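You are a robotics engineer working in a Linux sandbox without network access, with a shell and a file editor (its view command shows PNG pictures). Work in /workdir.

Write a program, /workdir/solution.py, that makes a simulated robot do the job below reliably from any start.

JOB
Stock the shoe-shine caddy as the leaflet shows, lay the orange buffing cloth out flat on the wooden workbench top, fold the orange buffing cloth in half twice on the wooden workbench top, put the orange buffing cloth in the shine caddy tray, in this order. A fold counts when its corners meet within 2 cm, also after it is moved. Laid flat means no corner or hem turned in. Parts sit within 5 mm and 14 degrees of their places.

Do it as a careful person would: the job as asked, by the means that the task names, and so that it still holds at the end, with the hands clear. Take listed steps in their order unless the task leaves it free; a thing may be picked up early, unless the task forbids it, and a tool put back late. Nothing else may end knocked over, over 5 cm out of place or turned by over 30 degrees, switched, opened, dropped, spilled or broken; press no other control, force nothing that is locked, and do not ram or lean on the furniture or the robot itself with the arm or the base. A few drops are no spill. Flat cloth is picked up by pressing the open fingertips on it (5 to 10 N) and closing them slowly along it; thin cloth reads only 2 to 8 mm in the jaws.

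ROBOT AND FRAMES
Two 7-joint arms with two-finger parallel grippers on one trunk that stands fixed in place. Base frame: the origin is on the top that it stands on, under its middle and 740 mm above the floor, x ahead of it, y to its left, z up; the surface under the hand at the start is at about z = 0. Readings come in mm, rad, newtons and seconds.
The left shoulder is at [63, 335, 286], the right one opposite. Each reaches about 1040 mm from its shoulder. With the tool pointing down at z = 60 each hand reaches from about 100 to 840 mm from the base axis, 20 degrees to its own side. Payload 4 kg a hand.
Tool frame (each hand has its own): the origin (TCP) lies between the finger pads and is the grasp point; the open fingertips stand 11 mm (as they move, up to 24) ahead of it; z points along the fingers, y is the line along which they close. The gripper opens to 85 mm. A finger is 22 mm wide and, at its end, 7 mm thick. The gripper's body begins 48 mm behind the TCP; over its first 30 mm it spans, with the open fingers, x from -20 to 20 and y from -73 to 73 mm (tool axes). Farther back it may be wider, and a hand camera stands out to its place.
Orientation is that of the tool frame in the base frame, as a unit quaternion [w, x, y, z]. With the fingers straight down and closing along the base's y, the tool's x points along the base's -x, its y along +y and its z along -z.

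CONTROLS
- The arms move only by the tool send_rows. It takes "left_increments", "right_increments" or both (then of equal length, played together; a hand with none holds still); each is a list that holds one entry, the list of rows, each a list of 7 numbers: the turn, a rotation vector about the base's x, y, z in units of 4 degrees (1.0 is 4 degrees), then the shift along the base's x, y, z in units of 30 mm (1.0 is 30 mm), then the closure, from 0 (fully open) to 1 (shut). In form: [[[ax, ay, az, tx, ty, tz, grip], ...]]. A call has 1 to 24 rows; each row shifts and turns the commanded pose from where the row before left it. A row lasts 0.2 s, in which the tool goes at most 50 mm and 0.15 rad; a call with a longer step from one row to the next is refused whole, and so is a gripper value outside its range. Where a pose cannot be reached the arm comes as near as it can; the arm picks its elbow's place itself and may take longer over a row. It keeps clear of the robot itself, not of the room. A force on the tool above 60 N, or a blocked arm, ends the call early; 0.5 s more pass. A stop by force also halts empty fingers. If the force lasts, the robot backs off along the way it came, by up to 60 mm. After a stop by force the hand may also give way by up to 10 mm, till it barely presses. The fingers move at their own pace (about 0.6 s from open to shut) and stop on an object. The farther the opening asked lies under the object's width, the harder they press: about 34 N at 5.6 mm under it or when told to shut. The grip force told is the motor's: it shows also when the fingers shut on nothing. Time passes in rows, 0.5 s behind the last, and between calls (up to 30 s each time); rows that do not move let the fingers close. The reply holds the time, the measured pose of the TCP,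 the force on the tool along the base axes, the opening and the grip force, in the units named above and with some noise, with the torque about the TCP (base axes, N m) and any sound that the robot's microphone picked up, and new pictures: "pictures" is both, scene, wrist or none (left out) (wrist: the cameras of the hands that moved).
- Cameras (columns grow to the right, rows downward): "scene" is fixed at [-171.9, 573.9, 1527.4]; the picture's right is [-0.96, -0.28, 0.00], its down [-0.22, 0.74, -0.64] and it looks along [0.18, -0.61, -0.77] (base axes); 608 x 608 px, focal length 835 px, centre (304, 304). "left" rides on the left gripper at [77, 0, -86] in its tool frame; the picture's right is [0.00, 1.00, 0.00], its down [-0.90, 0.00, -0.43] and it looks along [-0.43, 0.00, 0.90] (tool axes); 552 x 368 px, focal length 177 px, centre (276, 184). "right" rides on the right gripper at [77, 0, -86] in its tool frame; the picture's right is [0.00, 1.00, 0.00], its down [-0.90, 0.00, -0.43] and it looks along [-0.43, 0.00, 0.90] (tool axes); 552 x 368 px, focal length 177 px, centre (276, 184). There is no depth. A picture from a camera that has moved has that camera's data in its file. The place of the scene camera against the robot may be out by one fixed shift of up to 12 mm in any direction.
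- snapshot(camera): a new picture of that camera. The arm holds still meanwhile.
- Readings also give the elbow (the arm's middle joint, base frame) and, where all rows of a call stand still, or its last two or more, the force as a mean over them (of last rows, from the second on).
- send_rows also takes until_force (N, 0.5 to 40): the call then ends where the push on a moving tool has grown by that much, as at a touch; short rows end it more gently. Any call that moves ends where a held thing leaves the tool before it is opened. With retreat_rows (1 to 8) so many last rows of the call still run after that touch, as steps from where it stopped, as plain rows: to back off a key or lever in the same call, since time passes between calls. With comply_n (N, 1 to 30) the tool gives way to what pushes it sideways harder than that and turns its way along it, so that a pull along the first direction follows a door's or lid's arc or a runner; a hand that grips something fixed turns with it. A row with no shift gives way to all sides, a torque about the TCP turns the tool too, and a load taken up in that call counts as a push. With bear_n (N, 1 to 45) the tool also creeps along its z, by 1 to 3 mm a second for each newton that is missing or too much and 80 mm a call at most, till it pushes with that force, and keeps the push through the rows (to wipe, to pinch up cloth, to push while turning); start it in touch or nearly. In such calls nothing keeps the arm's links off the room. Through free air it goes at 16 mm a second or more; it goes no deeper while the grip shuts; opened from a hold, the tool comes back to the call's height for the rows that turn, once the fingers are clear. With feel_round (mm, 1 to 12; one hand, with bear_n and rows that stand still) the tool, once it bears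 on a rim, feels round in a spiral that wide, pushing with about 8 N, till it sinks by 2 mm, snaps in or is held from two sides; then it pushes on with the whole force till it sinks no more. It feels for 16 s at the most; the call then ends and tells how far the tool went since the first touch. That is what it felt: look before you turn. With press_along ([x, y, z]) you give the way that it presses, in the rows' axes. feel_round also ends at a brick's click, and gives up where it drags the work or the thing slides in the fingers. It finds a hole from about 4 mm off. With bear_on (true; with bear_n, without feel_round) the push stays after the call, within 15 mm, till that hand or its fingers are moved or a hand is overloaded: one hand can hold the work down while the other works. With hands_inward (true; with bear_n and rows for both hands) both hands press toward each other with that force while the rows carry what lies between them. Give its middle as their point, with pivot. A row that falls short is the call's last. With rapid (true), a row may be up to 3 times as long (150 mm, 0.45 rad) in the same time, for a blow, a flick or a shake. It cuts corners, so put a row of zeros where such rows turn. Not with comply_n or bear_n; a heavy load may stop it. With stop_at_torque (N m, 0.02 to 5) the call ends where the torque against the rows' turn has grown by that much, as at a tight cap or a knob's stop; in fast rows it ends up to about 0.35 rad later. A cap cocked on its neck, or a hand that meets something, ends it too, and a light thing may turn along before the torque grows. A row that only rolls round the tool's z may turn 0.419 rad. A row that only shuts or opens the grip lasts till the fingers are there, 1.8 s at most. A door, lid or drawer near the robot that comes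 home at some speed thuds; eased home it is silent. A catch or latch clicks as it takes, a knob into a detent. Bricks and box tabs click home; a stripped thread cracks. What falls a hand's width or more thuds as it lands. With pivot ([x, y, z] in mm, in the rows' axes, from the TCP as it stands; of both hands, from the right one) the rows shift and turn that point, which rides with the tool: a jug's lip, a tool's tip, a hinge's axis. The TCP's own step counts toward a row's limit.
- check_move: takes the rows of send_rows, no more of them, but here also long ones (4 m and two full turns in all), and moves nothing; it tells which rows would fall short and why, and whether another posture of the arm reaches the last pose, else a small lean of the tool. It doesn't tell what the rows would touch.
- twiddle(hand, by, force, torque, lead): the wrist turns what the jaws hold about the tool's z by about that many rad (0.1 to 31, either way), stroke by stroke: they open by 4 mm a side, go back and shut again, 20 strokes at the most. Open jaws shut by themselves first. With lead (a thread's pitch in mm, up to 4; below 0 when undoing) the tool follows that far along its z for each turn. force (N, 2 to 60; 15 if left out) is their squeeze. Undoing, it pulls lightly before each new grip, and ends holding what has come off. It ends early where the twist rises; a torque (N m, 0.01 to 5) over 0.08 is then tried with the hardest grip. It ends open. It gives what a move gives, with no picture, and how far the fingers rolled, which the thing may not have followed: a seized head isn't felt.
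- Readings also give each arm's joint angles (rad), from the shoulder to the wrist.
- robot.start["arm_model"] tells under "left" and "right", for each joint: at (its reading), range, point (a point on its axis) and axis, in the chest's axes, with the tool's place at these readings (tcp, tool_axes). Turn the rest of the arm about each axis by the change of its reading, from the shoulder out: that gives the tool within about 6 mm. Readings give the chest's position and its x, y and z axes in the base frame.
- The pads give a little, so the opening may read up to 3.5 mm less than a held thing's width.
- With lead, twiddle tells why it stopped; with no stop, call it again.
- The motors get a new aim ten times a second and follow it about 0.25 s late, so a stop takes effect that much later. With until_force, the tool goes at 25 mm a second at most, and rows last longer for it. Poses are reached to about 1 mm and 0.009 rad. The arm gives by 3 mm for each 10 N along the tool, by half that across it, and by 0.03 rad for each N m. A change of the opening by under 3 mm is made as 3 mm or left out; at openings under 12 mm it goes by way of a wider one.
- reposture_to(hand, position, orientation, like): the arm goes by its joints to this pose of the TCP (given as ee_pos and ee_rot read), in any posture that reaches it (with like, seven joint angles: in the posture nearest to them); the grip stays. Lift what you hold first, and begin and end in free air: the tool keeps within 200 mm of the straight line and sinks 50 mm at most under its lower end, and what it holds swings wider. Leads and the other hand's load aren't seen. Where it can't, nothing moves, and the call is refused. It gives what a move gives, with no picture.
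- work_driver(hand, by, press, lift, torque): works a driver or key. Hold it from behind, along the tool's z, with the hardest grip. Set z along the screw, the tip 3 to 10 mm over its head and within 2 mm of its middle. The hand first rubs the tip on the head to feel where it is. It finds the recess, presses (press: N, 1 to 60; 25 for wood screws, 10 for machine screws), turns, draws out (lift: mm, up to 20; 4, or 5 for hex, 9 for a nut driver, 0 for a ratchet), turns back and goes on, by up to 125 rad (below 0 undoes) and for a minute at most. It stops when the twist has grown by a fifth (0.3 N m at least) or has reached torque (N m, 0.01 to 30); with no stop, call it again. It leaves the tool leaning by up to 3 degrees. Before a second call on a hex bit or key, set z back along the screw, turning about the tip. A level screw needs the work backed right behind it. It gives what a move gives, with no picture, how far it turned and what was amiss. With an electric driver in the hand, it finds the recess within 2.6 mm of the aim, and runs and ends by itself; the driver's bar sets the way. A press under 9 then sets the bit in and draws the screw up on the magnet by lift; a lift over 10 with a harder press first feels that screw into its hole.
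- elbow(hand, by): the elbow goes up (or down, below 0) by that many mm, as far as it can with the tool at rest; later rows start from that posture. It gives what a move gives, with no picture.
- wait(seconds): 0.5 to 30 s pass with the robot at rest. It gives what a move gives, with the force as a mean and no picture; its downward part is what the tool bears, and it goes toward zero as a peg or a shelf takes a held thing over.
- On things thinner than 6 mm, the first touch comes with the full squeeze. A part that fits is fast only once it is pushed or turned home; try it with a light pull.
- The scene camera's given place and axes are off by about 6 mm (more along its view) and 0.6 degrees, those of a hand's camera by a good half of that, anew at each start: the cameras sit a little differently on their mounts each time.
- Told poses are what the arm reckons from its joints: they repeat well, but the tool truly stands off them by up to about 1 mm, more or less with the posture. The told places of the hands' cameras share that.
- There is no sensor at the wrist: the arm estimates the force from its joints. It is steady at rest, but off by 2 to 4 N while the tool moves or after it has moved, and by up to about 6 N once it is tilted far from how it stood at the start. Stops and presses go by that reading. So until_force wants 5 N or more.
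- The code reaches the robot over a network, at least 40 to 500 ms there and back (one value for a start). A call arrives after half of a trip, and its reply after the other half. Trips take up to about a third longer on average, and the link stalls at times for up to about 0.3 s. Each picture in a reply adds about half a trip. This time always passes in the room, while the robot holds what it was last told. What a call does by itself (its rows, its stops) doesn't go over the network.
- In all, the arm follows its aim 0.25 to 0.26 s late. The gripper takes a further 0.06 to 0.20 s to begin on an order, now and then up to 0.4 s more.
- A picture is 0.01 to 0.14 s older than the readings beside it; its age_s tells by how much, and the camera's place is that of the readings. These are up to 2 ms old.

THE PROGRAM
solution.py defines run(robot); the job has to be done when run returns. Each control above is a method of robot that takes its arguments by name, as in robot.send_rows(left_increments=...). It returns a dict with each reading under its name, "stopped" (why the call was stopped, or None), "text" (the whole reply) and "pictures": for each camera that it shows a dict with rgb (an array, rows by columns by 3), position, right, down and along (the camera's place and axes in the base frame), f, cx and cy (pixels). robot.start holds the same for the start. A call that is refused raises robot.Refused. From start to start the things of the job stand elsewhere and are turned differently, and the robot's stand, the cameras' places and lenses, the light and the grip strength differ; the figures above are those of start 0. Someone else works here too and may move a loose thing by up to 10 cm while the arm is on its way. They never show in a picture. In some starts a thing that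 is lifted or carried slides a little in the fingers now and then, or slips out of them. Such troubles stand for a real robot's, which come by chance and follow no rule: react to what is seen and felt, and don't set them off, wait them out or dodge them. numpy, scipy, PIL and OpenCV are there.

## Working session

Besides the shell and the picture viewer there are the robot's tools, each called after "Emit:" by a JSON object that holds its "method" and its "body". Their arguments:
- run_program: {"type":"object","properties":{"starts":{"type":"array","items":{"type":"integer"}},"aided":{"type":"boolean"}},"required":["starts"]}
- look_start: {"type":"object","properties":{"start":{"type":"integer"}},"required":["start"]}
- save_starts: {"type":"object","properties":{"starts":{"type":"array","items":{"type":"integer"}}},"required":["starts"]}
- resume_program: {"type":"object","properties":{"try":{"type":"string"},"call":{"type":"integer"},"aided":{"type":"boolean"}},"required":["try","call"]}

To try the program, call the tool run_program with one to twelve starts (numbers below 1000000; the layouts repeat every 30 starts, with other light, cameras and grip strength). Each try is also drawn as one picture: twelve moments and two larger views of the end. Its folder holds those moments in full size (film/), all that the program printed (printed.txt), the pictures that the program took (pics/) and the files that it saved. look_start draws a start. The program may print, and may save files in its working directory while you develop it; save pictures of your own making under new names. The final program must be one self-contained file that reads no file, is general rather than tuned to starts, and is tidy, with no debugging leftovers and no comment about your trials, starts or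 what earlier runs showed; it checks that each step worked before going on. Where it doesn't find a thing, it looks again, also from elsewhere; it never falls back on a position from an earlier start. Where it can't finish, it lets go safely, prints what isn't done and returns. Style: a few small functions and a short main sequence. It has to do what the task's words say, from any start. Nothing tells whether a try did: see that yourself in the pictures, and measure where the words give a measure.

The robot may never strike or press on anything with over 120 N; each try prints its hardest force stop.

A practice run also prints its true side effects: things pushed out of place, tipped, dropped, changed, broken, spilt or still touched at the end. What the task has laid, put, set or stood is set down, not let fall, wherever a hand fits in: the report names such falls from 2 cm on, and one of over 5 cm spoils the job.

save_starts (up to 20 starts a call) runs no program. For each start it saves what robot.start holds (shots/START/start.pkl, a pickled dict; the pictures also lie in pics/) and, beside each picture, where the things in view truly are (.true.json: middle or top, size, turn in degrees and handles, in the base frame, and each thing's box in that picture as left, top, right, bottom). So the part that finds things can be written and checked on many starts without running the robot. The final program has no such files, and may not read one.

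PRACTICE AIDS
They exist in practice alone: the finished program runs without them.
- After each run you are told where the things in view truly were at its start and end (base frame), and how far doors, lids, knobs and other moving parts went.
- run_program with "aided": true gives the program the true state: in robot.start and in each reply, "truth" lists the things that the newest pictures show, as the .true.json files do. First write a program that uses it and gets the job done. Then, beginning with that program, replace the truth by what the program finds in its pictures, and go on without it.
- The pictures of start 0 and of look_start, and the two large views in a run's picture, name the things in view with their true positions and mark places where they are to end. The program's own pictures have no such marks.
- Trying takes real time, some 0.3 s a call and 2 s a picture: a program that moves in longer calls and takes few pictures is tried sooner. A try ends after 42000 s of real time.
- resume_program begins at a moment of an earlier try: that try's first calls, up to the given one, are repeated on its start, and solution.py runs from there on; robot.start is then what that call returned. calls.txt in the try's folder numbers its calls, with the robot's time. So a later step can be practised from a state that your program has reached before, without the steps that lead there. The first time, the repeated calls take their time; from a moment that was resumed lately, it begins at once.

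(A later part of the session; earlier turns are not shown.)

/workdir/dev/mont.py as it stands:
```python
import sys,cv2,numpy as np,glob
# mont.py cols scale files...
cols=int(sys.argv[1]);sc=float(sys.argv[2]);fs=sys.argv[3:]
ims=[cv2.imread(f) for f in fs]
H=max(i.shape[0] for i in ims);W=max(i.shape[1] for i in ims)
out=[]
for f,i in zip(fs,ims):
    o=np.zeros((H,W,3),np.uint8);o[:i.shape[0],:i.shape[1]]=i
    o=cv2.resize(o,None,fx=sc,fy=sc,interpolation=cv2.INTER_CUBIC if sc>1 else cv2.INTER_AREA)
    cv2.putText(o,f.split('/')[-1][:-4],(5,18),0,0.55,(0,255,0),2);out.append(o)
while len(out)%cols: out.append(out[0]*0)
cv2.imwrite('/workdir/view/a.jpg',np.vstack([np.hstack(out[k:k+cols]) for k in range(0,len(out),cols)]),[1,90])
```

```bash
cd /workdir && cat dev/p5_cloth.py dev/x_fold.py
```

```text
# ---------------------------------------------------------------- cloth

CLOTH = 300.0
HOVER = 310.0
BACK = 0


class Plan:
    """The bench seen from above, as a grid."""

    def __init__(self, cell):
        self.cell, self.corner = cell, np.array([-100.0, -600.0])
        rows, columns = np.mgrid[:int(1100 / cell), :int(800 / cell)]
        self.points = self.place(np.stack([columns, rows], -1))

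    def place(self, pixels):
        xy = self.corner + np.asarray(pixels, float) * self.cell
        return np.concatenate([xy, np.full_like(xy[..., :1], 3.0)], -1)

    def at(self, grid, points):
        return sample(grid.astype(np.float32), (points[..., :2] - self.corner) / self.cell)

    def draw(self, view):
        return sample(view.rgb.astype(np.float32), view.project(self.points))


PLAN = Plan(2.0)


def redness(rgb):
    return np.log((rgb[..., 0] + 6.0) / (rgb[..., 1] + 6.0))


def cloth_outline(view, bench):
    top = cv2.GaussianBlur(PLAN.draw(view), (0, 0), 0.8)
    red = redness(top)
    wood = np.median(red[(bench.clear > 10) & (top.sum(-1) > 0) & (red > 0.08)])
    labels, count = ndimage.label(ndimage.binary_opening((red > wood + 0.14) & (bench.clear > -25), iterations=2))
    if count == 0:
        return None
    mask = labels == 1 + np.bincount(labels.ravel())[1:].argmax()
    contour = max(cv2.findContours(mask.astype(np.uint8), cv2.RETR_EXTERNAL, cv2.CHAIN_APPROX_NONE)[0], key=len)
    ring = PLAN.place(ndimage.gaussian_filter1d(contour[:, 0].astype(float), 1.0, axis=0, mode='wrap'))
    run = np.r_[0, np.cumsum(np.linalg.norm(np.roll(ring, -1, 0) - ring, axis=1))]
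    even = np.arange(0, run[-1], 2.0)
    ring = np.stack([np.interp(even, run[:-1], ring[:, k], period=run[-1]) for k in range(3)], 1)
    return ring if area_of(ring) > 0 else ring[::-1]


def area_of(ring):
    return np.cross(ring, np.roll(ring, -1, 0))[:, 2].sum() / 2


def tips_of(ring):
    """The outline's points that stick out: where each is, its inward bearing and how like a corner it is."""
    def opening(near, far):
        ahead, behind = np.roll(ring, -far, 0) - np.roll(ring, -near, 0), np.roll(ring, far, 0) - np.roll(ring, near, 0)
        return np.arctan2(np.cross(ahead, behind)[:, 2], (ahead * behind).sum(1)) % (2 * np.pi), ahead

    sharp = opening(0, 12)[0]
    (short, ahead), (long, _) = opening(4, 16), opening(4, 36)
    picks = np.flatnonzero((sharp == ndimage.minimum_filter1d(sharp, 21, mode='wrap')) & (sharp < 2.6))
    likeness = np.exp(-((short - np.pi / 2) / 0.45) ** 2) * (0.5 + 0.5 * np.exp(-((long - np.pi / 2) / 0.3) ** 2))
    return [(ring[k], bearing(ahead[k]) + short[k] / 2, likeness[k] + 0.3 * (np.pi - sharp[k])) for k in picks]


class Pinch:
    """A place to pinch: the point, the bearing of the ridge into the cloth and the opening to start from.

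    Slant is the angle between the ridge and the cloth's trail when it is laid; leeway lists other turns that will do.
    """

    def __init__(self, edge, inward, inset, gap, slant=np.pi / 2, leeway=()):
        self.point = at_height(edge, 1) + inset * heading(inward)
        self.inward, self.gap, self.slant, self.turns = inward, gap, slant, np.r_[0, leeway]


class Carry:
    """A way to move the cloth: each hand's poses, from over its pinch, through the pinch, along its track."""

    def __init__(self, merit, poses, gap):
        self.merit, self.poses, self.gap = merit, poses, gap
        self.lane = None

    def at(self, k, hands=None, up=0.0):
        return {hand: (pos[k] + UP * up, rot[k]) for hand, (pos, rot) in self.poses.items() if hands is None or hand in hands}

    def rest(self, first):
        return [self.at(k) for k in range(first, len(next(iter(self.poses.values()))[0]))]


def pinch_poses(hand, pinch, yaws, solids):
    """For each yaw, the best pose in which the fingertips stand on the cloth, and its merit."""
    pitches = np.array([0, 0.2, -0.2, 0.4, -0.4, 0.6, -0.6])
    rot = pointing(yaws[:, None], pitches)
    pos = pinch.point - tip_ahead(pinch.gap) * rot[..., 2] + times(11 * abs(np.sin(pitches)) + 1, UP)
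    room = np.min([hand.room(pos + UP * up, rot, pinch.gap, solids) for up in (0, 80)], axis=0)
    merit = np.where(room > 6, np.minimum(room, 25) - 50 * abs(pitches), -np.inf)
    best = np.arange(len(yaws)), merit.argmax(1)
    return pos[best], rot[best], merit[best]


def holds_for(hand, pinch, track, solids, other=None):
    """A hand's best ways to pinch and then to follow a track (points, turns of the cloth there).

    Other is the pinch and the track of the other hand, to which this one leaves room.
    """
    turns = np.tile(pinch.turns, 2)
    yaws = pinch.inward + turns + np.repeat([0, np.pi], len(pinch.turns))
    beside = [Solid(other[0].point + UP * 230, [60, 0, 170])] if other else []
    pos, rot, merit = pinch_poses(hand, pinch, yaws, solids + beside)
    kept = merit > -np.inf
    yaws, pos, rot, merit = yaws[kept], pos[kept], rot[kept], (merit - 25 * abs(turns))[kept]
    if not kept.any():
        return pos, rot, merit
    points, others = (np.r_[[at_height(job[0].point, HOVER)], job[1][0]] for job in ((pinch, track), other or (pinch, track)))
    beside = [Solid(others[:, None, None] + UP * 230, [60, 0, 170])] if other else []
    way = hand.eased(points, pointing(yaws[:, None] + np.r_[0, track[1]]), solids + beside, tip_ahead(0), 20)
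    pos, rot, room = np.insert(way[0], 1, pos, axis=1), np.insert(way[1], 1, rot, axis=1), way[2].min(1)
    unwinds = abs(np.diff(hand.posture(pos, rot)[1][..., 6])).max(1) > np.pi
    leaning = np.arccos(-rot[..., 2, 2].clip(-1, 1))
    merit = np.where((room > 5) & ~unwinds, merit + np.minimum(room, 25) - 20 * (leaning.mean(1) + leaning[:, -1]), -np.inf)
    best = [k for k in np.argsort(-merit)[:4] if merit[k] > -np.inf]
    return pos[best], rot[best], merit[best]


def carries_for(hands, pinches, tracks, solids):
    """The ways in which one hand for each pinch can take it along its track."""
    jobs, found, gap = list(zip(pinches, tracks)), [], pinches[0].gap
    if len(jobs) == 1:
        return [Carry(merit, {hand: (pos, rot)}, gap) for hand in hands
                for pos, rot, merit in zip(*holds_for(hand, *jobs[0], solids))]
    for first, second in (hands, hands[::-1]):
        if unit(first.shoulder - second.shoulder) @ unit(tracks[0][0][-1] - tracks[1][0][-1]) < -0.3:
            continue
        a = holds_for(first, *jobs[0], solids, jobs[1])
        b = holds_for(second, *jobs[1], solids, jobs[0]) if len(a[2]) else a
        if len(b[2]):
            room = apart(first.balls(a[0][:, None], a[1][:, None], gap), second.balls(b[0], b[1], gap)).min(-1)
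            merit = a[2][:, None] + b[2] + 0.6 * np.minimum(room, 70)
            i, j = np.unravel_index(np.where(room > 15, merit, -np.inf).argmax(), merit.shape)
            if room[i, j] > 15:
                found.append(Carry(merit[i, j], {first: (a[0][i], a[1][i]), second: (b[0][j], b[1][j])}, gap))
    return found


def ease_of(hands, choices, solids):
    """The merit of the best of these choices of pinches."""
    found = [carry.merit for pinches in choices
             for carry in carries_for(hands, pinches, [(pinch.point[None] + 60 * UP, [0]) for pinch in pinches], solids)]
    return max(found, default=-np.inf)


def lanes_on(bench, length, width):
    """Places to lay cloth, as (merit, frame): it is drawn in along the frame's x and its held edge ends at the origin."""
    sheet = np.array([(x, y, 0) for x in np.linspace(-length, 0, 9) for y in np.linspace(-width / 2, width / 2, 9)])
    centres = PLAN.points[::5, ::5].reshape(-1, 3)
    away = np.linalg.norm(centres - bench.middle, axis=1)
    centres, away = (values[(away < 260) & (PLAN.at(bench.clear, centres) > 60)] for values in (centres, away))
    found = []
    for yaw in np.arange(24) * np.pi / 12:
        ends = centres + length / 2 * heading(yaw)
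        room, run_up = (PLAN.at(bench.clear, ends[:, None] + sheet @ turn(UP * yaw).T - back * heading(yaw)).min(1)
                        for back in (0, 70))
        merit = 1.5 * np.minimum(room, 30) + 0.3 * np.clip(run_up, -70, 10) - 0.05 * away
        for _ in range(5):
            best = merit.argmax()
            if room[best] > 0:
                found.append((merit[best], Frame(*ends[best, :2], yaw)))
            merit[np.linalg.norm(ends - ends[best], axis=1) < 45] = -1e3
    return found


def trailing(hang):
    """The way, in a lane's frame, that lays hanging cloth out flat. Its hem touches down at a glancing angle."""
    return np.array([[-hang - 95, 0, hang + 18], [-hang - 15, 0, hang - 15], [-0.5 * hang - 15, 0, 0.45 * hang], [-25, 0, 22], [0, 0, 7]])


def doubling(hang):
    """The way that lays half of the hanging cloth backward and the other half forward on top of it."""
    return np.array([[115, 0, hang + 18], [35, 0, hang - 15], [110 - hang - BACK, 0, 135], [-90, 0, 105], [-35, 0, 45], [-8, 0, 18], [0, 0, 9]])


def tracks_to(lane, pinches, laying, span):
    """How the pinches, the left one first, lift the cloth and lay it in the lane; and how far it swings."""
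    laying, left, right = lane.world(laying), pinches[0].point, pinches[-1].point
    middle, over, high = at_height((left + right) / 2, 0), at_height(laying[0], 0), UP * (laying[0, 2] + 10)
    centres = np.r_[[middle + 40 * UP, middle + high, (middle + over) / 2 + high], laying]
    shares, tracks = np.interp(np.arange(len(centres)), [1, 3], [0, 1]), []
    widths = np.interp(np.arange(len(centres)), [0, 2], [np.linalg.norm(left - right), span])
    swung = wrapped(lane.yaw + np.pi / 2 - bearing(left - right)) if len(pinches) == 2 else 0
    for side, pinch in zip((1, -1), pinches):
        turned = swung + wrapped(lane.yaw + np.pi + side * pinch.slant - pinch.inward - swung)
        across = heading(lane.yaw + np.pi / 2 + (shares - 1) * swung)
        tracks.append((centres + side * times(widths / 2, across), shares * turned))
    return tracks, swung


def carries_to(lanes, hands, pinches, laying, span, solids):
    found = []
    for (merit, lane), order in product(lanes, [pinches, pinches[::-1]][:len(pinches)]):
        tracks, swung = tracks_to(lane, order, laying, span)
        twist = sum(max(0, abs(turns[-1] - swung) - 0.8) for _, turns in tracks) * (len(tracks) - 1)
        if abs(swung) < 1.9 and not (twist and pinches[0].turns.size == 1):
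            for carry in carries_for(hands, order, tracks, solids):
                carry.merit, carry.lane = carry.merit + merit - 8 * abs(swung) - 15 * twist, lane
                found.append(carry)
    return found


def stand_by(hand):
    """Takes a hand out of the way, to its own side."""
    side = np.sign(hand.shoulder[1])
    pos = np.array([290, 270 if side > 0 else -480, 390.0])
    if np.linalg.norm(hand.pos - pos) > 20:
        swing(hand, pos, pointing(np.pi + 0.6 * side))


def get_ready(hands, carries):
    """Takes the hands over the pinches of the best carry that the arms can follow, and returns it."""
    for carry in sorted(carries, key=lambda carry: -carry.merit)[:5]:
        for hand in hands:
            if hand not in carry.poses:
                stand_by(hand)
        if all([swing(hand, *carry.at(0)[hand]) for hand in hands if hand in carry.poses]) and can_move(*carry.rest(1)):
            return carry
        for hand in hands[::-1]:
            stand_by(hand)
    return None


def pinch_up(carry):
    """Presses the open fingertips on the cloth and shuts them. Returns whether every hand then holds cloth."""
    hands = list(carry.poses)
    for hand in hands:
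        hand.opening = carry.gap
    if move(carry.at(1, up=80)) and move(carry.at(1, up=5), step=20):
        grip(hands, carry.gap, rows=4, bear_n=8)
        grip(hands, 0, rows=int(carry.gap / 6), bear_n=8)
        move(carry.at(1, up=15), step=10)
    return all(0.6 < hand.gap < 25 for hand in hands)


def let_go(hands, solids, opening=36):
    grip(hands, opening, rows=3)
    shift(hands, UP * 40, step=14)
    move({hand: hand.eased(at_height(hand.pos, HOVER), hand.rot, solids, gap=opening)[:2] for hand in hands})


def across(a, b, inset, gap):
    """The pinches at the two ends of a fold line."""
    return [Pinch(a, bearing(b - a), inset, gap), Pinch(b, bearing(a - b), inset, gap)]


def tauten(carry, most):
    """Draws the hands apart till the cloth between them is straight, and widens the rest of the carry to match."""
    a, b = carry.poses
    way, slack = unit((a.pos - b.pos) * [1, 1, 0]), a.force - b.force
    move({a: (a.pos + way * most / 2, a.rot), b: (b.pos - way * most / 2, b.rot)}, step=2.5, until_force=7)
    pull = max(0.0, (slack - a.force + b.force) @ way / 2)
    wider = (a.pos - b.pos - carry.poses[a][0][5] + carry.poses[b][0][5]) @ way - 0.6 * pull
    for hand, side in ((a, 1), (b, -1)):
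        carry.poses[hand][0][5:] += side * way * wider / 2
    log('  tauten', round(pull, 1), 'span', round((carry.poses[a][0][-1] - carry.poses[b][0][-1]) @ way))


def lay_down(carry, stretch=0):
    """From the pinch on: lifts the cloth, lets it come to rest and lays it."""
    if not move(*carry.rest(2)[:4], step=24):
        return False
    if stretch:
        tauten(carry, stretch)
    return (move(carry.at(5)) and grip(list(carry.poses), 0, rows=5)
            and move(carry.at(6), step=12) and move(*carry.rest(7), step=18))

def report(spy, hands, bench, tag, at, pairs, u):
    V, ring, K = dev_look(spy, hands, bench, tag, at); dev_draw(V, tag, K, centre=ring.mean(0)); M = np.array([u, np.cross(UP, u), UP])
    log(tag, 'miss', [r0(M @ (K[i] - K[j])) for i, j in pairs], 'top', spy.T['orange buffing cloth']['top_z'], 'area', round(area_of(ring) / 9e4, 3)); return K, ring
def side_shot(spy, h, tag):
    tip = h.pos + 24 * h.rot[:, 2]; V = h.look(); S = View(spy.snapshot(camera='scene')['pictures']['scene'])
    cv2.imwrite(f'top_{tag}.png', np.vstack([crop(V, tip, 1.6, 400)[60:260], crop(S, tip - 60 * UP, 1.7, 400)[100:300]]))
def carry_out(spy, hands, bench, found, step=20, rel=36, shot=None, stretch=0):
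    if DRY: c = max(found, key=lambda c: c.merit); print(len(found), round(c.merit), r0(c.lane.origin), r0(np.degrees(c.lane.yaw))); return c
    c = get_ready(hands, found); hs = list(c.poses); ok = pinch_up(c); g = [h.gap for h in hs]
    if ok and TRACE:
        for goal in c.rest(2):
            move(goal, step=step); K, V = corners(spy, hs[0]); T = [h.pos + 24 * h.rot[:, 2] for h in hs]; F = Frame(*((T[0] + T[-1]) / 2)[:2], bearing(T[0] - T[-1]) + np.pi / 2)
            F = Frame(*F.origin[:2], F.yaw + np.pi * (np.cos(F.yaw - c.lane.yaw) < 0)); log('  z', r0(T[0][2]), 'span', r0(np.linalg.norm(T[0] - T[-1])), r0(F.local(K)))
            STRIP.append(np.vstack([crop(v, t, 1.1, 220) for v, t in ((V, T[0]), (hs[-1].look(), T[-1]))]))
        cv2.imwrite('top_trace.png', np.hstack(STRIP))
    elif ok:
        if not lay_down(c, stretch): log(' stopped')
    log(' lane', r0(c.lane.origin[:2]), r0(np.degrees(c.lane.yaw)), 'merit', round(c.merit), 'gaps', g, [h.gap for h in hs], 'lean', [r0(np.degrees(np.arcsin(c.poses[h][1][[1, -1]][:, :2, 2]))) for h in hs])
    let_go(hs, bench.solids, rel); return c
DRY = TRACE = False; STRIP = []
def ends(a, b, along, inset=24, gap=44):
    e = unit(b - a); return [Pinch(a, bearing(e + along), inset, gap, np.pi / 4), Pinch(b, bearing(along - e), inset, gap, np.pi / 4)]
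def respread(spy, hands, bench, K, span=240, inset=24, gap=44, only=range(4), **k):
    lanes = lanes_on(bench, 300, 300); found = []
    for n in only:
        A, B, C, D = np.roll(K * [1, 1, 0], -n, 0); found += carries_to([(m, Frame(*l.world([-17, 0, 0])[:2], l.yaw)) for m, l in lanes], hands, ends(A, B, unit(D - A), inset, gap), trailing(280), span, bench.solids)
    c = carry_out(spy, hands, bench, found, stretch=50, **k)
    if DRY: return c.lane
    K, ring = report(spy, hands, bench, 'f0', c.lane.world([-135, 0, 0]), [(0, 1), (1, 2), (2, 3), (3, 0)], heading(c.lane.yaw)); log(' open', spy.T['orange buffing cloth']['lies_open']); return K
def fold_a(spy, hands, bench, K, gap=36, inset=14, span=275, off=6, tag='f1', **k):
    lanes = [(m + 0.5 * ease_of(hands, [ends(l.world([-135, y, 0]), l.world([3, y, 0]), l.axes[:, 1] * -np.sign(y)) for y in (150, -150)], bench.solids), l) for m, l in lanes_on(bench, 140, 300)]
    lanes = [x for x in lanes if x[0] > -np.inf]; found = []
    for n in range(4):
        A, B, C, D = np.roll(K * [1, 1, 0], -n, 0); u = unit(D - A + C - B); P = across((A + D) / 2 - off * u, (B + C) / 2 - off * u, inset, gap); span = np.linalg.norm(P[0].point - P[1].point)
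        for c in carries_to([x for x in lanes if heading(x[1].yaw) @ u > 0], hands, P, trailing(152 - gap / 2), span, bench.solids): c.n = n; found.append(c)
    c = carry_out(spy, hands, bench, found, **k); n = c.n; u = heading(c.lane.yaw)
    if DRY: return c.lane
    K, ring = report(spy, hands, bench, tag, c.lane.world([-70, 0, 0]), [(n, (n + 3) % 4), ((n + 1) % 4, (n + 2) % 4)], u)
    return np.roll(K, -n, 0), u, ring, [(i + n) % 4 for i in range(4)]
def quad_of(ring, u):
    e = np.cross(UP, u); return np.array([at_height(ring[(ring @ (a * u + b * e)).argmax()], 0) for a, b in ((-1, 1), (1, 1), (1, -1), (-1, -1))])
def fold_b(spy, hands, bench, K, u, ring, ids, gap=44, inset=24, hang=275, tag='f2', **k):
    Q = quad_of(ring, u); lanes = lanes_on(bench, 150, 140); found = []; log(' quad', r0(np.linalg.norm(Q - np.roll(Q, 1, 0), axis=1)))
    for a, b, c in ((Q[0], Q[1], Q[3]), (Q[3], Q[2], Q[0])):
        found += carries_to(lanes, hands, ends(a, b, unit(c - a), inset, gap), doubling(hang), np.linalg.norm(a - b) - 1.41 * inset, bench.solids)
    c = carry_out(spy, hands, bench, found, **k)
    if DRY: return c.lane
    K, ring = report(spy, hands, bench, tag, c.lane.world([-70, 0, 0]), [(ids[0], ids[1]), (ids[3], ids[2]), (ids[0], ids[3]), (ids[1], ids[2])], heading(c.lane.yaw)); log(' in lane', r0(c.lane.local(K)))
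    return ring, heading(c.lane.yaw)
def to_tray(spy, hands, bench, ring, w, gap=56, inset=20, tag='f3', **k):
    e = np.cross(UP, w); mid = ((ring @ e).max() + (ring @ e).min()) / 2; p = mid * e + ((ring @ w)[abs(ring @ e - mid) < 15].max() - inset) * w
    C = bench.caddy; T = C.world([0, 36, 18]); lanes = []
    for q in range(4): l = Frame(*(T + 68 * heading(C.yaw + q * np.pi / 2))[:2], C.yaw + q * np.pi / 2); l.origin[2] = 20; lanes.append((0, l))
    found = [c for b in (e, -e) for c in carries_to(lanes, hands[1:], [Pinch(p, bearing(b), 0, gap)], trailing(120), 0, [o for n, o in enumerate(bench.solids) if n != 6])]
    c = carry_out(spy, hands, bench, found, shot=tag + 'h', rel=30, **k)
    if DRY: return
    r = hands[1]; swing(r, *r.eased(T + [40, -60, 300], pointing(2.2), bench.solids)[:2]); grip([r], OPEN); K, V = corners(spy, r); dev_draw(V, tag, K, centre=T)
    log(tag, 'corners', r0(K - K.mean(0)), 'top', spy.T['orange buffing cloth']['top_z'])
def strip(spy, hands, bench, K):
    V, ring, K = dev_look(spy, hands, bench, 'look', K.mean(0)); P, Q = (K[0] + K[1]) / 2, (K[2] + K[3]) / 2; u = np.cross(UP, unit((Q - P) * [1, 1, 0])); u *= np.sign((ring.mean(0) - P) @ u)
    e = np.cross(UP, u); Qd = quad_of(ring, u); mid = (Qd @ e).mean(); a = (ring @ u)[abs(ring @ e - mid) < 15]
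    return mid * e + a.max() * u, mid * e + a.min() * u
def tent(spy, hands, bench, K, gap=56, inset=16, pitch=0.0):
    O, M = strip(spy, hands, bench, K); l, r = hands; u = unit(O - M); F = Frame(*O[:2], bearing(u)); log('O', r0(O), 'M', r0(M))
    cs = carries_to(lanes_on(bench, 140, 140), [r], [Pinch(O, bearing(-u), inset, gap)], trailing(152 - gap / 2), 0, bench.solids); c = get_ready(hands, cs)
    swing(l, *l.eased(F.world([-330, 120, 170]), pointing(bearing(u) - 0.4, 0.5), bench.solids)[:2]); grip([l], OPEN)
    pinch_up(c); log('gap', r.gap); p0, r0_ = r.pos, r.rot; ims = []
    for up in (15, 45, 90, 140):
        move({r: (p0 + UP * up, r0_)}, step=14); K, V = corners(spy, l); log(up, r0(F.local(K))); ims.append(np.vstack([crop(V, F.world([-70, 0, 50]), 2.2, 300), crop(r.look(), F.world([-70, 0, up]), 1.0, 300)]))
    cv2.imwrite('top_trace.png', np.hstack(ims)); lay_down(c); let_go([r], bench.solids)
    report(spy, hands, bench, 'f2', c.lane.world([-70, 0, 0]), [(0, 1), (2, 3), (0, 3), (1, 2)], heading(c.lane.yaw))
```

```bash
cd /workdir && cat dev/x_truth.py dev/x_s0.py dev/x_res.py dev/ex.sh dev/res.sh dev/mk.sh dev/mock.py dev/e9.py; cat dev/x_flat.py dev/e6.py; tail -8 solution.py; ls runs/030_start0 runs/007_start1
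```

```text
# ---- dev only: truth bookkeeping, logging
LOG = open('log.txt', 'w', buffering=1); CALLS = open('moves.txt', 'w', buffering=1)
def log(*a): print(*a, file=LOG); print('#', *a, file=CALLS)
class Spy:
    def __init__(s, robot):
        s.r = robot; s.start = robot.start; s.Refused = robot.Refused; s.T = {}; s.t = 0; s.n = 0; s.note(robot.start)
    def note(s, rep):
        for t in rep.get('truth') or []: s.T[t['name']] = t
        s.t = rep.get('time_s', s.t); s.last = rep
        for l in rep['text'].split('\n'):
            if l and not l.startswith(('time_s', 'left_', 'right_', 'chest', 'taken', 'left joints', 'right joints')) and 'changed by as much' not in l and 'every row' not in l:
                log('  !', s.t, l.replace('out of reach, approached as far as the arm can', 'short')[:150])
        return rep
    def __getattr__(s, name):
        def call(**k):
            import sys
            try: rep = s.note(getattr(s.r, name)(**k))
            except s.Refused as e: log('  ! refused', name, str(e)[:150]); raise
            s.n += 1; f = sys._getframe(1); who = []
            while f and len(who) < 2:
                if f.f_code.co_name not in ('send', 'move', 'grip', 'shift', '<listcomp>', '<genexpr>'): who.append(f.f_code.co_name)
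                f = f.f_back
            hs = [h for h in ('left', 'right') if (h + '_increments' in k or k.get('hand') == h) and h + '_ee_pos' in rep]
            print(s.n, s.t, '<'.join(who), name[:4], {a: b for a, b in k.items() if np.isscalar(b) and a != 'hand'} or '', 'STOP' if rep.get('stopped') else '',
                  *[f"{h[0]}{np.round(rep[h + '_ee_pos'], 1).tolist()} F{r0(rep[h + '_contact_force'])} g{rep[h + '_finger_gap']}" for h in hs], file=CALLS)
            return rep
        return call

class TrueShirt:
    def __init__(s, t):
        m = np.zeros(PLAN.points.shape[:2], np.uint8); P = np.array(t['corners'] + t['own_corners'] + [t['neck']])[:, :2]
        cv2.fillPoly(m, [cv2.convexHull(((P - PLAN.corner) / 2).astype(np.int32))], 1); s.d = (ndimage.distance_transform_edt(m == 0) * 2).astype('f4')
    def distance(s, p): return np.maximum(999 - PLAN.at(999 - s.d, p) - np.where(p[..., 2] < 40, 18, 0), p[..., 2] - 150)

def r0(x): return np.round(np.asarray(x, float)).astype(int).tolist()

class TrueBench:
    def __init__(s, spy, hands):
        T = spy.T; L = T['caddy leaflet']; F = Frame(*L['centre'][:2], np.radians(L['yaw']))
        W = T['wooden workbench top']; B = Frame(*W['top'][:2], np.radians(W['yaw']))
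        C = Frame(145, -535, -np.pi / 2) if W['yaw'] < -60 else Frame(410, -558, -np.pi / 4); s.caddy = C
        s.solids = robot_solids(hands) + [Solid(F.world([0, -20, 132]), [210, 3, 153], F.axes @ turn([-0.524, 0, 0])), Solid(C.world([55, 0, 22]), [175, 155, 22], C.axes),
            TrueShirt(T['blue work t-shirt']), Solid(C.world([65, -110, 50]), [40, 20, 55], C.axes)]
        flat = s.solids + [Solid(F.world([0, 0, 0]), [210, 96, 10], F.axes)]
        s.clear = np.minimum(np.min([o.distance(PLAN.points) for o in flat], 0), -Solid(B.origin, [725, 395, 900], B.axes).distance(PLAN.points))
        s.clear = ndimage.distance_transform_edt(s.clear > 0) * 2 - ndimage.distance_transform_edt(s.clear <= 0) * 2
        s.middle = np.array([230, -40, 0.])

def dev_look(spy, hands, bench, tag, at, marks=()):
    l, r = hands
    stand_by(r); swing(l, *l.eased(at_height(at, 420), pointing(1.6), bench.solids)[:2]); grip([l], OPEN)
    V = l.look(); ring = cloth_outline(V, bench); c = spy.T['orange buffing cloth']; K = np.array(c['own_corners'])
    log(tag, 't', spy.t, 'own', r0(K), 'open', c['lies_open'], 'top', c['top_z'], 'area', round(area_of(ring) / 280 ** 2, 2))
    return V, ring, K

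def dev_draw(V, tag, K, tips=(), chosen=(), centre=None):
    c = K.mean(0) if centre is None else centre
    I, J = np.meshgrid(np.arange(400), np.arange(400)); X = np.stack([c[0] + (200 - J) * 1.2, c[1] + (200 - I) * 1.2, I * 0 + 3], -1)
    im = sample(V.rgb, V.project(X))[:, :, ::-1].copy(); px = lambda p: (int(round(200 - (p[1] - c[1]) / 1.2)), int(round(200 - (p[0] - c[0]) / 1.2)))
    for i, k in enumerate(K): cv2.circle(im, px(k), 2, (255, 0, 0), -1); cv2.putText(im, str(i), px(k), 0, .45, (255, 0, 0), 1)
    for p, a, q in tips: cv2.line(im, px(p), px(p + 26 * heading(a)), (0, 255, 0), 1); cv2.putText(im, '%.1f' % q, px(p - 22 * heading(a) + [0, 10, 0]), 0, .35, (0, 0, 0), 1)
    for p, a, q in chosen: cv2.circle(im, px(p + 26 * heading(a)), 6, (255, 255, 255), 1)
    cv2.imwrite(f'top_{tag}.png', im)

STATIC = {'wooden workbench top': {'name': 'wooden workbench top', 'top': [340.0, -340.0, 0.0], 'size': [1450.0, 790.0], 'yaw': -90.0}, 'blue work t-shirt': {'name': 'blue work t-shirt', 'centre': [482.0, 143.0, 44.0], 'corners': [[567.0, 42.0, 2.0], [545.0, 218.0, 61.0], [392.0, 214.0, 3.0], [417.0, -5.0, 7.0]], 'top_z': 144.0, 'own_corners': [[388.0, 135.0, 4.0], [492.0, 161.0, 2.0], [401.0, 14.0, 12.0], [413.0, 202.0, 1.0]], 'lies_open': 0.12, 'neck': [592.0, 111.0, 4.0], 'box': [295, 102, 414, 199]}, 'caddy leaflet': {'name': 'caddy leaflet', 'centre': [479.0, -377.0, 133.0], 'size': [420.0, 193.0, 265.0], 'yaw': -105.0, 'tilt': 0, 'foot_top_z': [0.0, 265.0], 'box': [0, 74, 235, 252]}}

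def resumed(robot):
    spy = Spy(robot); spy.T = {**STATIC, **spy.T}
    if 'arm_model' not in spy.start: log(list(spy.start))
    hands = [Hand(spy, s) for s in ('left', 'right')]
    return spy, hands, TrueBench(spy, hands)
def corners(spy, hand):
    V = hand.look(); return np.array(spy.T['orange buffing cloth']['own_corners'], float), V
def crop(V, p, k=2.5, n=220):
    m = V.project(p); return cv2.warpAffine(V.rgb, np.array([[k, 0, n / 2 - k * m[0]], [0, k, n / 2 - k * m[1]]]), (n, n), flags=cv2.INTER_CUBIC)[:, :, ::-1]
#!/bin/bash
# usage: ex.sh "python statements using spy,hands,bench,K"
cd /workdir/dev; printf '\ndef run(robot):\n    spy, hands, bench = resumed(robot); K = corners(spy, hands[0])[0]\n    %s\n' "$1" > e9.py
./mk.sh p0_head p1_view p2_arm p5_cloth x_truth x_s0 x_res x_fold e9 >/dev/null
#!/bin/bash
# res.sh n : logs and top views of the last n runs
cd /workdir; date; F=""; for d in $(ls -d runs/* | tail -$1); do echo "$d: $(tail -1 $d/solution.py | cut -c1-150)"; grep -v " own \[" $d/log.txt | cut -c1-200; F="$F $(ls $d/top_*.png)"; done; python3 dev/mont.py ${2:-6} ${3:-0.7} $F
#!/bin/bash
cd /workdir/dev; F=""; for f in "$@"; do F="$F $f.py"; done; cat $F > ../solution.py; python3 -m py_compile ../solution.py; date
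# smoke test: kinematic robot, pictures = stored picture warped over the bench plane
import sys,os,pickle,runpy,time,numpy as np,cv2
from scipy.spatial.transform import Rotation as Rot
sys.path.insert(0,'/workdir/dev');from rect import load
class Mock:
    class Refused(Exception):pass
    def __init__(s,n):
        s.start=pickle.load(open(f'/workdir/shots/{n}/start.pkl','rb'));s.D,s.T=load(n);s.start['truth']=list(s.T.values());s.S=dict(s.start);s.n=0
        s.cam={}
        for h in('left','right'):
            P=s.start['pictures'][h];R=s.rot(h);s.cam[h]={k:R.T@(P[k]-(np.array(s.S[h+'_ee_pos']) if k=='position' else 0)) for k in('position','right','down','along')}
    def rot(s,h): return Rot.from_quat(np.roll(s.S[h+'_ee_rot'],-1)).as_matrix()
    def rep(s): s.n+=1;s.S['time_s']=s.n;s.S['text']='';s.S['stopped']=None;return dict(s.S)
    def send_rows(s,**k):
        for h in('left','right'):
            if h+'_increments' not in k: continue
            rows=k[h+'_increments'][0];assert 1<=len(rows)<=24
            import json;json.dumps(k)
            for r in rows:
                r=np.array(r);assert np.linalg.norm(r[3:6])*30<=50 and np.radians(np.linalg.norm(r[:3])*4)<=.15 and 0<=r[6]<=1,r
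                s.S[h+'_ee_pos']=list(s.S[h+'_ee_pos']+r[3:6]*30);s.S[h+'_ee_rot']=list(np.roll(Rot.from_matrix(Rot.from_rotvec(np.radians(r[:3]*4)).as_matrix()@s.rot(h)).as_quat(),1))
                s.S[h+'_finger_gap']=max(85*(1-r[6]),3)
        return s.rep()
    def reposture_to(s,hand,position,orientation,like):
        import json;json.dumps([position,orientation,like])
        s.S[hand+'_ee_pos']=position;s.S[hand+'_ee_rot']=orientation;return s.rep()
    def wait(s,seconds): return s.rep()
    def check_move(s,**k): return {'text':'','stopped':None}
    def snapshot(s,camera):
        R=s.rot(camera);P=dict(s.start['pictures'][camera])
        for k,v in s.cam[camera].items(): P[k]=R@v+(np.array(s.S[camera+'_ee_pos']) if k=='position' else 0)
        d=min((d for d in s.D if d['side']==camera),key=lambda d:np.linalg.norm(d['pic']['position']-P['position']))['pic']
        I,J=np.meshgrid(np.arange(552),np.arange(368));ray=((I-275.5)/P['f'])[...,None]*P['right']+((J-183.5)/P['f'])[...,None]*P['down']+P['along']
        X=P['position']+ray*(-P['position'][2]/np.minimum(ray[...,2:],-1e-3))-d['position'];w=np.maximum(X@d['along'],1)
        P['rgb']=cv2.remap(d['rgb'],(275.5+d['f']*(X@d['right'])/w).astype('f4'),(183.5+d['f']*(X@d['down'])/w).astype('f4'),1,borderMode=cv2.BORDER_REPLICATE)
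        return {'pictures':{camera:P},'text':'taken','stopped':None,'truth':list(s.T.values())}
os.makedirs('/tmp/mock',exist_ok=True);os.chdir('/tmp/mock');t=time.time()
m=Mock(int(sys.argv[1]));runpy.run_path('/workdir/solution.py')['run'](m);print('calls',m.n,'cpu',round(time.time()-t))

def run(robot):
    spy, hands, bench = resumed(robot); K = corners(spy, hands[0])[0]
    tent(spy, hands, bench, K)

def flatten(spy, hands, bench, tag, at, n=6):
    last = []
    for k in range(n):
        V, ring, K = dev_look(spy, hands, bench, f'{tag}{k}', at); tips = tips_of(ring)
        sides = np.linalg.norm(K - np.roll(K, 1, 0), axis=1)
        if spy.T['orange buffing cloth']['lies_open'] > 0.9 and sides.min() > 266:
            dev_draw(V, f'{tag}{k}', K, tips, (), ring.mean(0)); return K
        def worth(p):
            d = np.linalg.norm(p[0][0] - p[1][0]); same = sum(any(np.linalg.norm((t[0] - q)[:2]) < 60 for q in last) for t in p)
            return p[0][2] + p[1][2] + min(d, 270) / 150 - max(d - 300, 0) / 60 - 0.4 * same ** 2
        found = []
        for pair in sorted(combinations(tips, 2), key=worth, reverse=True)[:6]:
            for c in spreads_for(hands, bench, pair): c.merit += 100 * worth(pair); c.pair = pair; found.append(c)
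        if area_of(ring) < 0.33 * 280 ** 2 or not found or max(c.merit for c in found) < 330:
            found = []
            for tip in sorted(tips, key=lambda t: -t[2])[:3]:
                for c in drags_for(hands, bench, tip): c.merit += 100 * tip[2]; c.pair = [tip]; found.append(c)
        c = get_ready(hands, found)
        dev_draw(V, f'{tag}{k}', K, tips, c.pair if c else (), ring.mean(0))
        if not c: log('no plan', len(found)); return
        span = spread(c, bench.solids); at = c.square.origin; last = [p[-1] for p, _ in c.poses.values()]
        log(' square', r0(at[:2]), round(np.degrees(c.square.yaw)), 'n', len(found), 'merit', round(c.merit), 'room', round(c.room), 'span', round(span))

def begin(robot):
    spy = Spy(robot); hands = [Hand(spy, s) for s in ('left', 'right')]
    move({h: h.eased(at_height(h.pos, 380), h.rot, robot_solids(hands))[:2] for h in hands})
    stand_by(hands[1]); hands[1].look()
    swing(hands[0], np.array([230, -100, 420.]), pointing(0)); hands[0].look()
    return spy, hands, TrueBench(spy, hands)

def fold1(spy, hands, bench, K, roll=0.0, height=105):
    found = []
    for k in range(4):
        A, B, C, D = np.roll(K * [1, 1, 0] + UP, -k, 0); ins = lambda p, a, b: p + INSET * 0.707 * (unit(a - p) + unit(b - p))
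        spots = [(ins(A, B, D), bearing(unit(B - A) + unit(D - A))), (ins(B, A, C), bearing(unit(A - B) + unit(C - B)))]
        for c in folds_for(hands, bench, spots, [ins(D, A, C), ins(C, B, D)], height, roll): c.k = k; found.append(c)
    c = get_ready(hands, found)
    if not c: log("no fold plan"); return None, None
    ok = fold(c, bench.solids)
    V, ring, K2 = dev_look(spy, hands, bench, 'f1', K.mean(0)); dev_draw(V, 'f1', K2, centre=ring.mean(0))
    A, B, C, D = np.roll(K2, -c.k, 0); u = unit(np.roll(K, -c.k, 0)[3] - np.roll(K, -c.k, 0)[0]); M = np.array([u, unit(B - A)])
    log('fold1', ok, 'miss (along, across)', r0(M @ (A - D)), r0(M @ (B - C)), 'slid', r0(M @ (D - np.roll(K, -c.k, 0)[3])), r0(M @ (C - np.roll(K, -c.k, 0)[2])))
    return np.roll(K2, -c.k, 0), u

def fold2(spy, hands, bench, K, u, two=False, roll=0.0):
    P, Q = ((K[0] + K[3]) / 2) * [1, 1, 0] + UP, ((K[1] + K[2]) / 2) * [1, 1, 0] + UP; found = []
    for a, b in ((P, Q), (Q, P)):
        w = unit(b - a)
        if two: found += folds_for(hands, bench, [(a + 18 * w - d * u, bearing(w + s * u)) for d, s in ((18, -1), (118, 1))], [b - 18 * w - d * u for d in (18, 118)], 105, roll)
        else: found += folds_for(hands, bench, [(a + 24 * w - 60 * u, bearing(w))], [b - 24 * w - 60 * u], 105, roll)
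    c = get_ready(hands, found); ok = c and fold(c, bench.solids)
    V, ring, K2 = dev_look(spy, hands, bench, 'f2', K.mean(0) - 70 * u); dev_draw(V, 'f2', K2, centre=ring.mean(0))
    log('fold2', ok, 'spread', r0([np.linalg.norm(a - b) for a, b in combinations(K2, 2)]))
    return K2


def flatten(spy, hands, bench, tag, at, n=6):
    last = []
    for k in range(n):
        V, ring, K = dev_look(spy, hands, bench, f'{tag}{k}', at); tips = tips_of(ring)
        sides = np.linalg.norm(K - np.roll(K, 1, 0), axis=1)
        if spy.T['orange buffing cloth']['lies_open'] > 0.9 and sides.min() > 266:
            dev_draw(V, f'{tag}{k}', K, tips, (), ring.mean(0)); return K
        def worth(p):
            d = np.linalg.norm(p[0][0] - p[1][0]); same = sum(any(np.linalg.norm((t[0] - q)[:2]) < 60 for q in last) for t in p)
            return p[0][2] + p[1][2] + min(d, 270) / 150 - max(d - 300, 0) / 60 - 0.4 * same ** 2
        found = []
        for pair in sorted(combinations(tips, 2), key=worth, reverse=True)[:6]:
            for c in spreads_for(hands, bench, pair): c.merit += 100 * worth(pair); c.pair = pair; found.append(c)
        if area_of(ring) < 0.33 * 280 ** 2 or not found or max(c.merit for c in found) < 330:
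            found = []
            for tip in sorted(tips, key=lambda t: -t[2])[:3]:
                for c in drags_for(hands, bench, tip): c.merit += 100 * tip[2]; c.pair = [tip]; found.append(c)
        c = get_ready(hands, found)
        dev_draw(V, f'{tag}{k}', K, tips, c.pair if c else (), ring.mean(0))
        if not c: log('no plan', len(found)); return
        span = spread(c, bench.solids); at = c.square.origin; last = [p[-1] for p, _ in c.poses.values()]
        log(' square', r0(at[:2]), round(np.degrees(c.square.yaw)), 'n', len(found), 'merit', round(c.merit), 'room', round(c.room), 'span', round(span))

def begin(robot):
    spy = Spy(robot); hands = [Hand(spy, s) for s in ('left', 'right')]
    move({h: h.eased(at_height(h.pos, 380), h.rot, robot_solids(hands))[:2] for h in hands})
    stand_by(hands[1]); hands[1].look()
    swing(hands[0], np.array([230, -100, 420.]), pointing(0)); hands[0].look()
    return spy, hands, TrueBench(spy, hands)

def fold1(spy, hands, bench, K, roll=0.0, height=105):
    found = []
    for k in range(4):
        A, B, C, D = np.roll(K * [1, 1, 0] + UP, -k, 0); ins = lambda p, a, b: p + INSET * 0.707 * (unit(a - p) + unit(b - p))
        spots = [(ins(A, B, D), bearing(unit(B - A) + unit(D - A))), (ins(B, A, C), bearing(unit(A - B) + unit(C - B)))]
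        for c in folds_for(hands, bench, spots, [ins(D, A, C), ins(C, B, D)], height, roll): c.k = k; found.append(c)
    c = get_ready(hands, found)
    if not c: log("no fold plan"); return None, None
    ok = fold(c, bench.solids)
    V, ring, K2 = dev_look(spy, hands, bench, 'f1', K.mean(0)); dev_draw(V, 'f1', K2, centre=ring.mean(0))
    A, B, C, D = np.roll(K2, -c.k, 0); u = unit(np.roll(K, -c.k, 0)[3] - np.roll(K, -c.k, 0)[0]); M = np.array([u, unit(B - A)])
    log('fold1', ok, 'miss (along, across)', r0(M @ (A - D)), r0(M @ (B - C)), 'slid', r0(M @ (D - np.roll(K, -c.k, 0)[3])), r0(M @ (C - np.roll(K, -c.k, 0)[2])))
    return np.roll(K2, -c.k, 0), u

def fold2(spy, hands, bench, K, u, two=False, roll=0.0):
    P, Q = ((K[0] + K[3]) / 2) * [1, 1, 0] + UP, ((K[1] + K[2]) / 2) * [1, 1, 0] + UP; found = []
    for a, b in ((P, Q), (Q, P)):
        w = unit(b - a)
        if two: found += folds_for(hands, bench, [(a + 18 * w - d * u, bearing(w + s * u)) for d, s in ((18, -1), (118, 1))], [b - 18 * w - d * u for d in (18, 118)], 105, roll)
        else: found += folds_for(hands, bench, [(a + 24 * w - 60 * u, bearing(w))], [b - 24 * w - 60 * u], 105, roll)
    c = get_ready(hands, found); ok = c and fold(c, bench.solids)
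    V, ring, K2 = dev_look(spy, hands, bench, 'f2', K.mean(0) - 70 * u); dev_draw(V, 'f2', K2, centre=ring.mean(0))
    log('fold2', ok, 'spread', r0([np.linalg.norm(a - b) for a, b in combinations(K2, 2)]))
    return K2

def run(robot):
    spy, hands, bench = begin(robot)
    K = flatten(spy, hands, bench, 'a', spy.T['orange buffing cloth']['centre'], 7)
    if K is not None:
        K, u = fold1(spy, hands, bench, K)
        if K is not None: fold2(spy, hands, bench, K, u)
    for up in (15, 45, 90, 140):
        move({r: (p0 + UP * up, r0_)}, step=14); K, V = corners(spy, l); log(up, r0(F.local(K))); ims.append(np.vstack([crop(V, F.world([-70, 0, 50]), 2.2, 300), crop(r.look(), F.world([-70, 0, up]), 1.0, 300)]))
    cv2.imwrite('top_trace.png', np.hstack(ims)); lay_down(c); let_go([r], bench.solids)
    report(spy, hands, bench, 'f2', c.lane.world([-70, 0, 0]), [(0, 1), (2, 3), (0, 3), (1, 2)], heading(c.lane.yaw))

def run(robot):
    spy, hands, bench = resumed(robot); K = corners(spy, hands[0])[0]
    tent(spy, hands, bench, K)
runs/007_start1:
calls.txt
data.pkl
film.png
printed.txt
solution.py

runs/030_start0:
calls.txt
film.png
log.txt
moves.txt
printed.txt
solution.py
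top_f0.png
top_f1.png
top_f2.png
```

Emit:
{"method": "resume_program", "body": {"try": "030_start0", "call": 127, "aided": true}}

```text
start 0: the program ran to its end; ended at 445 s after 39 calls; force stops 0; side effects: none; picture: runs/031_start0/film.png
truly, at the start (base frame, mm): black polish tin middle [50.0, -776.0, 21.0], turned -118.0 degrees; tan polish tin middle [200.0, -712.0, 24.0], turned -90.0 degrees; leather cream bottle middle [117.0, -712.0, 48.0], turned -90.0 degrees; polish dauber middle [282.0, -753.0, 55.0], turned -126.0 degrees; orange buffing cloth middle [165.0, -146.0, 23.0], its own corners [[127.0, -121.0, 1.0], [72.0, -190.0, 13.0], [191.0, -102.0, 31.0], [194.0, -26.0, 1.0]], 22% lying open; wooden workbench top top [340.0, -340.0, 0.0], turned -90.0 degrees; shine caddy tray top [181.0, -535.0, 18.0], turned -90.0 degrees; shining board middle [145.0, -590.0, 6.0], turned -90.0 degrees; blue work t-shirt middle [482.0, 143.0, 44.0], its own corners (two of the hem, then the upper outer ends) [[388.0, 135.0, 4.0], [492.0, 161.0, 2.0], [401.0, 14.0, 12.0], [413.0, 202.0, 1.0]], the middle of its top edge [592.0, 111.0, 4.0], 12% lying open; wooden shine caddy middle [145.0, -535.0, 28.0], turned -90.0 degrees; caddy leaflet middle [479.0, -377.0, 133.0], turned -105.0 degrees
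truly, at the end (base frame, mm): black polish tin middle [50.0, -776.0, 21.0], turned -118.0 degrees; tan polish tin middle [200.0, -712.0, 24.0], turned -90.0 degrees; leather cream bottle middle [117.0, -712.0, 48.0], turned -90.0 degrees; polish dauber middle [282.0, -753.0, 55.0], turned -126.0 degrees; orange buffing cloth middle [231.0, -63.0, 11.0], its own corners [[168.0, -146.0, 28.0], [154.0, -54.0, 3.0], [181.0, -157.0, 1.0], [164.0, -132.0, 1.0]], 21% lying open; wooden workbench top top [340.0, -340.0, 0.0], turned -90.0 degrees; shine caddy tray top [181.0, -535.0, 18.0], turned -90.0 degrees; caddy leaflet middle [479.0, -377.0, 133.0], turned -105.0 degrees; wooden shine caddy middle [145.0, -535.0, 28.0], turned -90.0 degrees; shining board middle [145.0, -590.0, 6.0], turned -90.0 degrees
```

```bash
cd /workdir && dev/res.sh 1 2 1; cat runs/031_start0/moves.txt | cut -c1-170 | head -70
```

```text
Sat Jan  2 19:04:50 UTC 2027
runs/031_start0:     tent(spy, hands, bench, K)
O [188, -200, 0] M [265, -73, 0]
gap 4.8
15 [[-111, 146, 4], [-122, 134, 9], [-124, -153, 7], [-121, -145, 3]]
45 [[-102, 136, 4], [-113, 124, 11], [-121, -138, 7], [-117, -130, 3]]
90 [[-85, 110, 4], [-96, 99, 12], [-114, -104, 5], [-109, -96, 3]]
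140 [[-51, 60, 1], [-62, 64, 2], [-90, -78, 1], [-74, -53, 1]]
f2 miss [[-10, -92, 25], [10, -29, 0], [0, -15, 27], [1, 106, 2]] top 42.0 area 0.198
1 367.8 look<corners snap {'camera': 'left'} 
2 370.3 swing<dev_look repo   l[259.1, -79.7, 419.4] F[-1, 0, 1] g85.2
3 371.2 dev_look<strip send   l[259.1, -79.7, 419.4] F[-1, 0, 1] g85.2
4 371.2 look<dev_look snap {'camera': 'left'} 
# look t 371.2 own [[396, -169, 4], [390, -154, 2], [122, 6, 7], [127, -3, 3]] open 0.51 top 16.0 area 0.59
# O [188, -200, 0] M [265, -73, 0]
5 376.8 swing<stand_by repo   l[289.5, 270.4, 389.9] F[0, 0, 0] g85.2
6 381.1 swing<get_ready repo   r[197.0, -185.8, 333.9] F[1, 0, 2] g36.4
7 381.1 can_move<get_ready chec  
8 385.2 swing<tent repo   l[461.7, 19.4, 169.9] F[1, -2, -1] g85.2
9 386.1 tent<run send   l[461.6, 19.4, 170.3] F[1, -2, -1] g85.2
10 388.1 pinch_up<tent send   r[198.5, -182.9, 102.8] F[2, 0, 1] g56.4
11 389.6 pinch_up<tent send   r[198.3, -183.1, 28.2] F[0, 0, 3] g56.4
12 391.1 pinch_up<tent send {'bear_n': 8}  r[198.4, -182.9, 23.9] F[1, -1, 2] g56.4
13 400.0 pinch_up<tent send {'bear_n': 8}  r[198.8, -183.0, 28.1] F[1, 0, 8] g8.0
14 401.1 pinch_up<tent send   r[198.1, -182.6, 37.1] F[1, 0, 3] g4.8
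# gap 4.8
15 402.2 tent<run send   r[198.1, -182.8, 51.4] F[1, -1, 1] g4.4
16 402.2 look<corners snap {'camera': 'left'} 
# 15 [[-111, 146, 4], [-122, 134, 9], [-124, -153, 7], [-121, -145, 3]]
17 402.2 look<tent snap {'camera': 'right'} 
18 404.1 tent<run send   r[198.3, -182.6, 82.8] F[0, 0, 2] g4.1
19 404.1 look<corners snap {'camera': 'left'} 
# 45 [[-102, 136, 4], [-113, 124, 11], [-121, -138, 7], [-117, -130, 3]]
20 404.1 look<tent snap {'camera': 'right'} 
21 406.3 tent<run send   r[197.4, -182.5, 127.1] F[1, -1, 1] g4.1
22 406.3 look<corners snap {'camera': 'left'} 
# 90 [[-85, 110, 4], [-96, 99, 12], [-114, -104, 5], [-109, -96, 3]]
23 406.3 look<tent snap {'camera': 'right'} 
24 408.4 tent<run send   r[198.2, -182.4, 177.4] F[0, 0, 0] g4.1
25 408.4 look<corners snap {'camera': 'left'} 
# 140 [[-51, 60, 1], [-62, 64, 2], [-90, -78, 1], [-74, -53, 1]]
26 408.4 look<tent snap {'camera': 'right'} 
27 414.6 lay_down<tent send   r[120.0, -110.1, 171.4] F[0, 0, 0] g4.1
28 416.5 lay_down<tent send   r[86.4, -78.2, 165.6] F[0, -1, 2] g4.1
29 417.4 lay_down<tent send   r[85.9, -79.3, 166.5] F[0, 0, 0] g4.1
30 419.1 lay_down<tent send   r[86.0, -78.8, 166.0] F[0, 0, 0] g4.1
31 421.4 lay_down<tent send   r[164.0, -57.8, 133.4] F[-1, -1, 1] g4.1
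32 424.8 lay_down<tent send   r[297.2, -21.4, 35.0] F[-2, -3, 13] g4.1
33 428.3 let_go<tent send   r[298.3, -21.9, 36.4] F[0, 1, 2] g35.5
34 429.6 let_go<tent send   r[297.0, -21.9, 71.0] F[1, 0, 1] g35.5
35 431.5 let_go<tent send   r[297.3, -21.9, 309.9] F[1, 0, 2] g35.5
36 439.0 swing<stand_by repo   r[289.6, -480.0, 390.2] F[-1, 1, 0] g36.0
37 444.1 swing<dev_look repo   l[229.8, -40.5, 420.1] F[-1, 0, 0] g85.2
38 445.0 dev_look<report send   l[230.1, -40.4, 419.9] F[-1, 0, 0] g85.2
39 445.0 look<dev_look snap {'camera': 'left'} 
# f2 t 445.0 own [[168, -146, 28], [154, -54, 3], [181, -157, 1], [164, -132, 1]] open 0.21 top 42.0 area 0.23
# f2 miss [[-10, -92, 25], [10, -29, 0], [0, -15, 27], [1, 106, 2]] top 42.0 area 0.198
```

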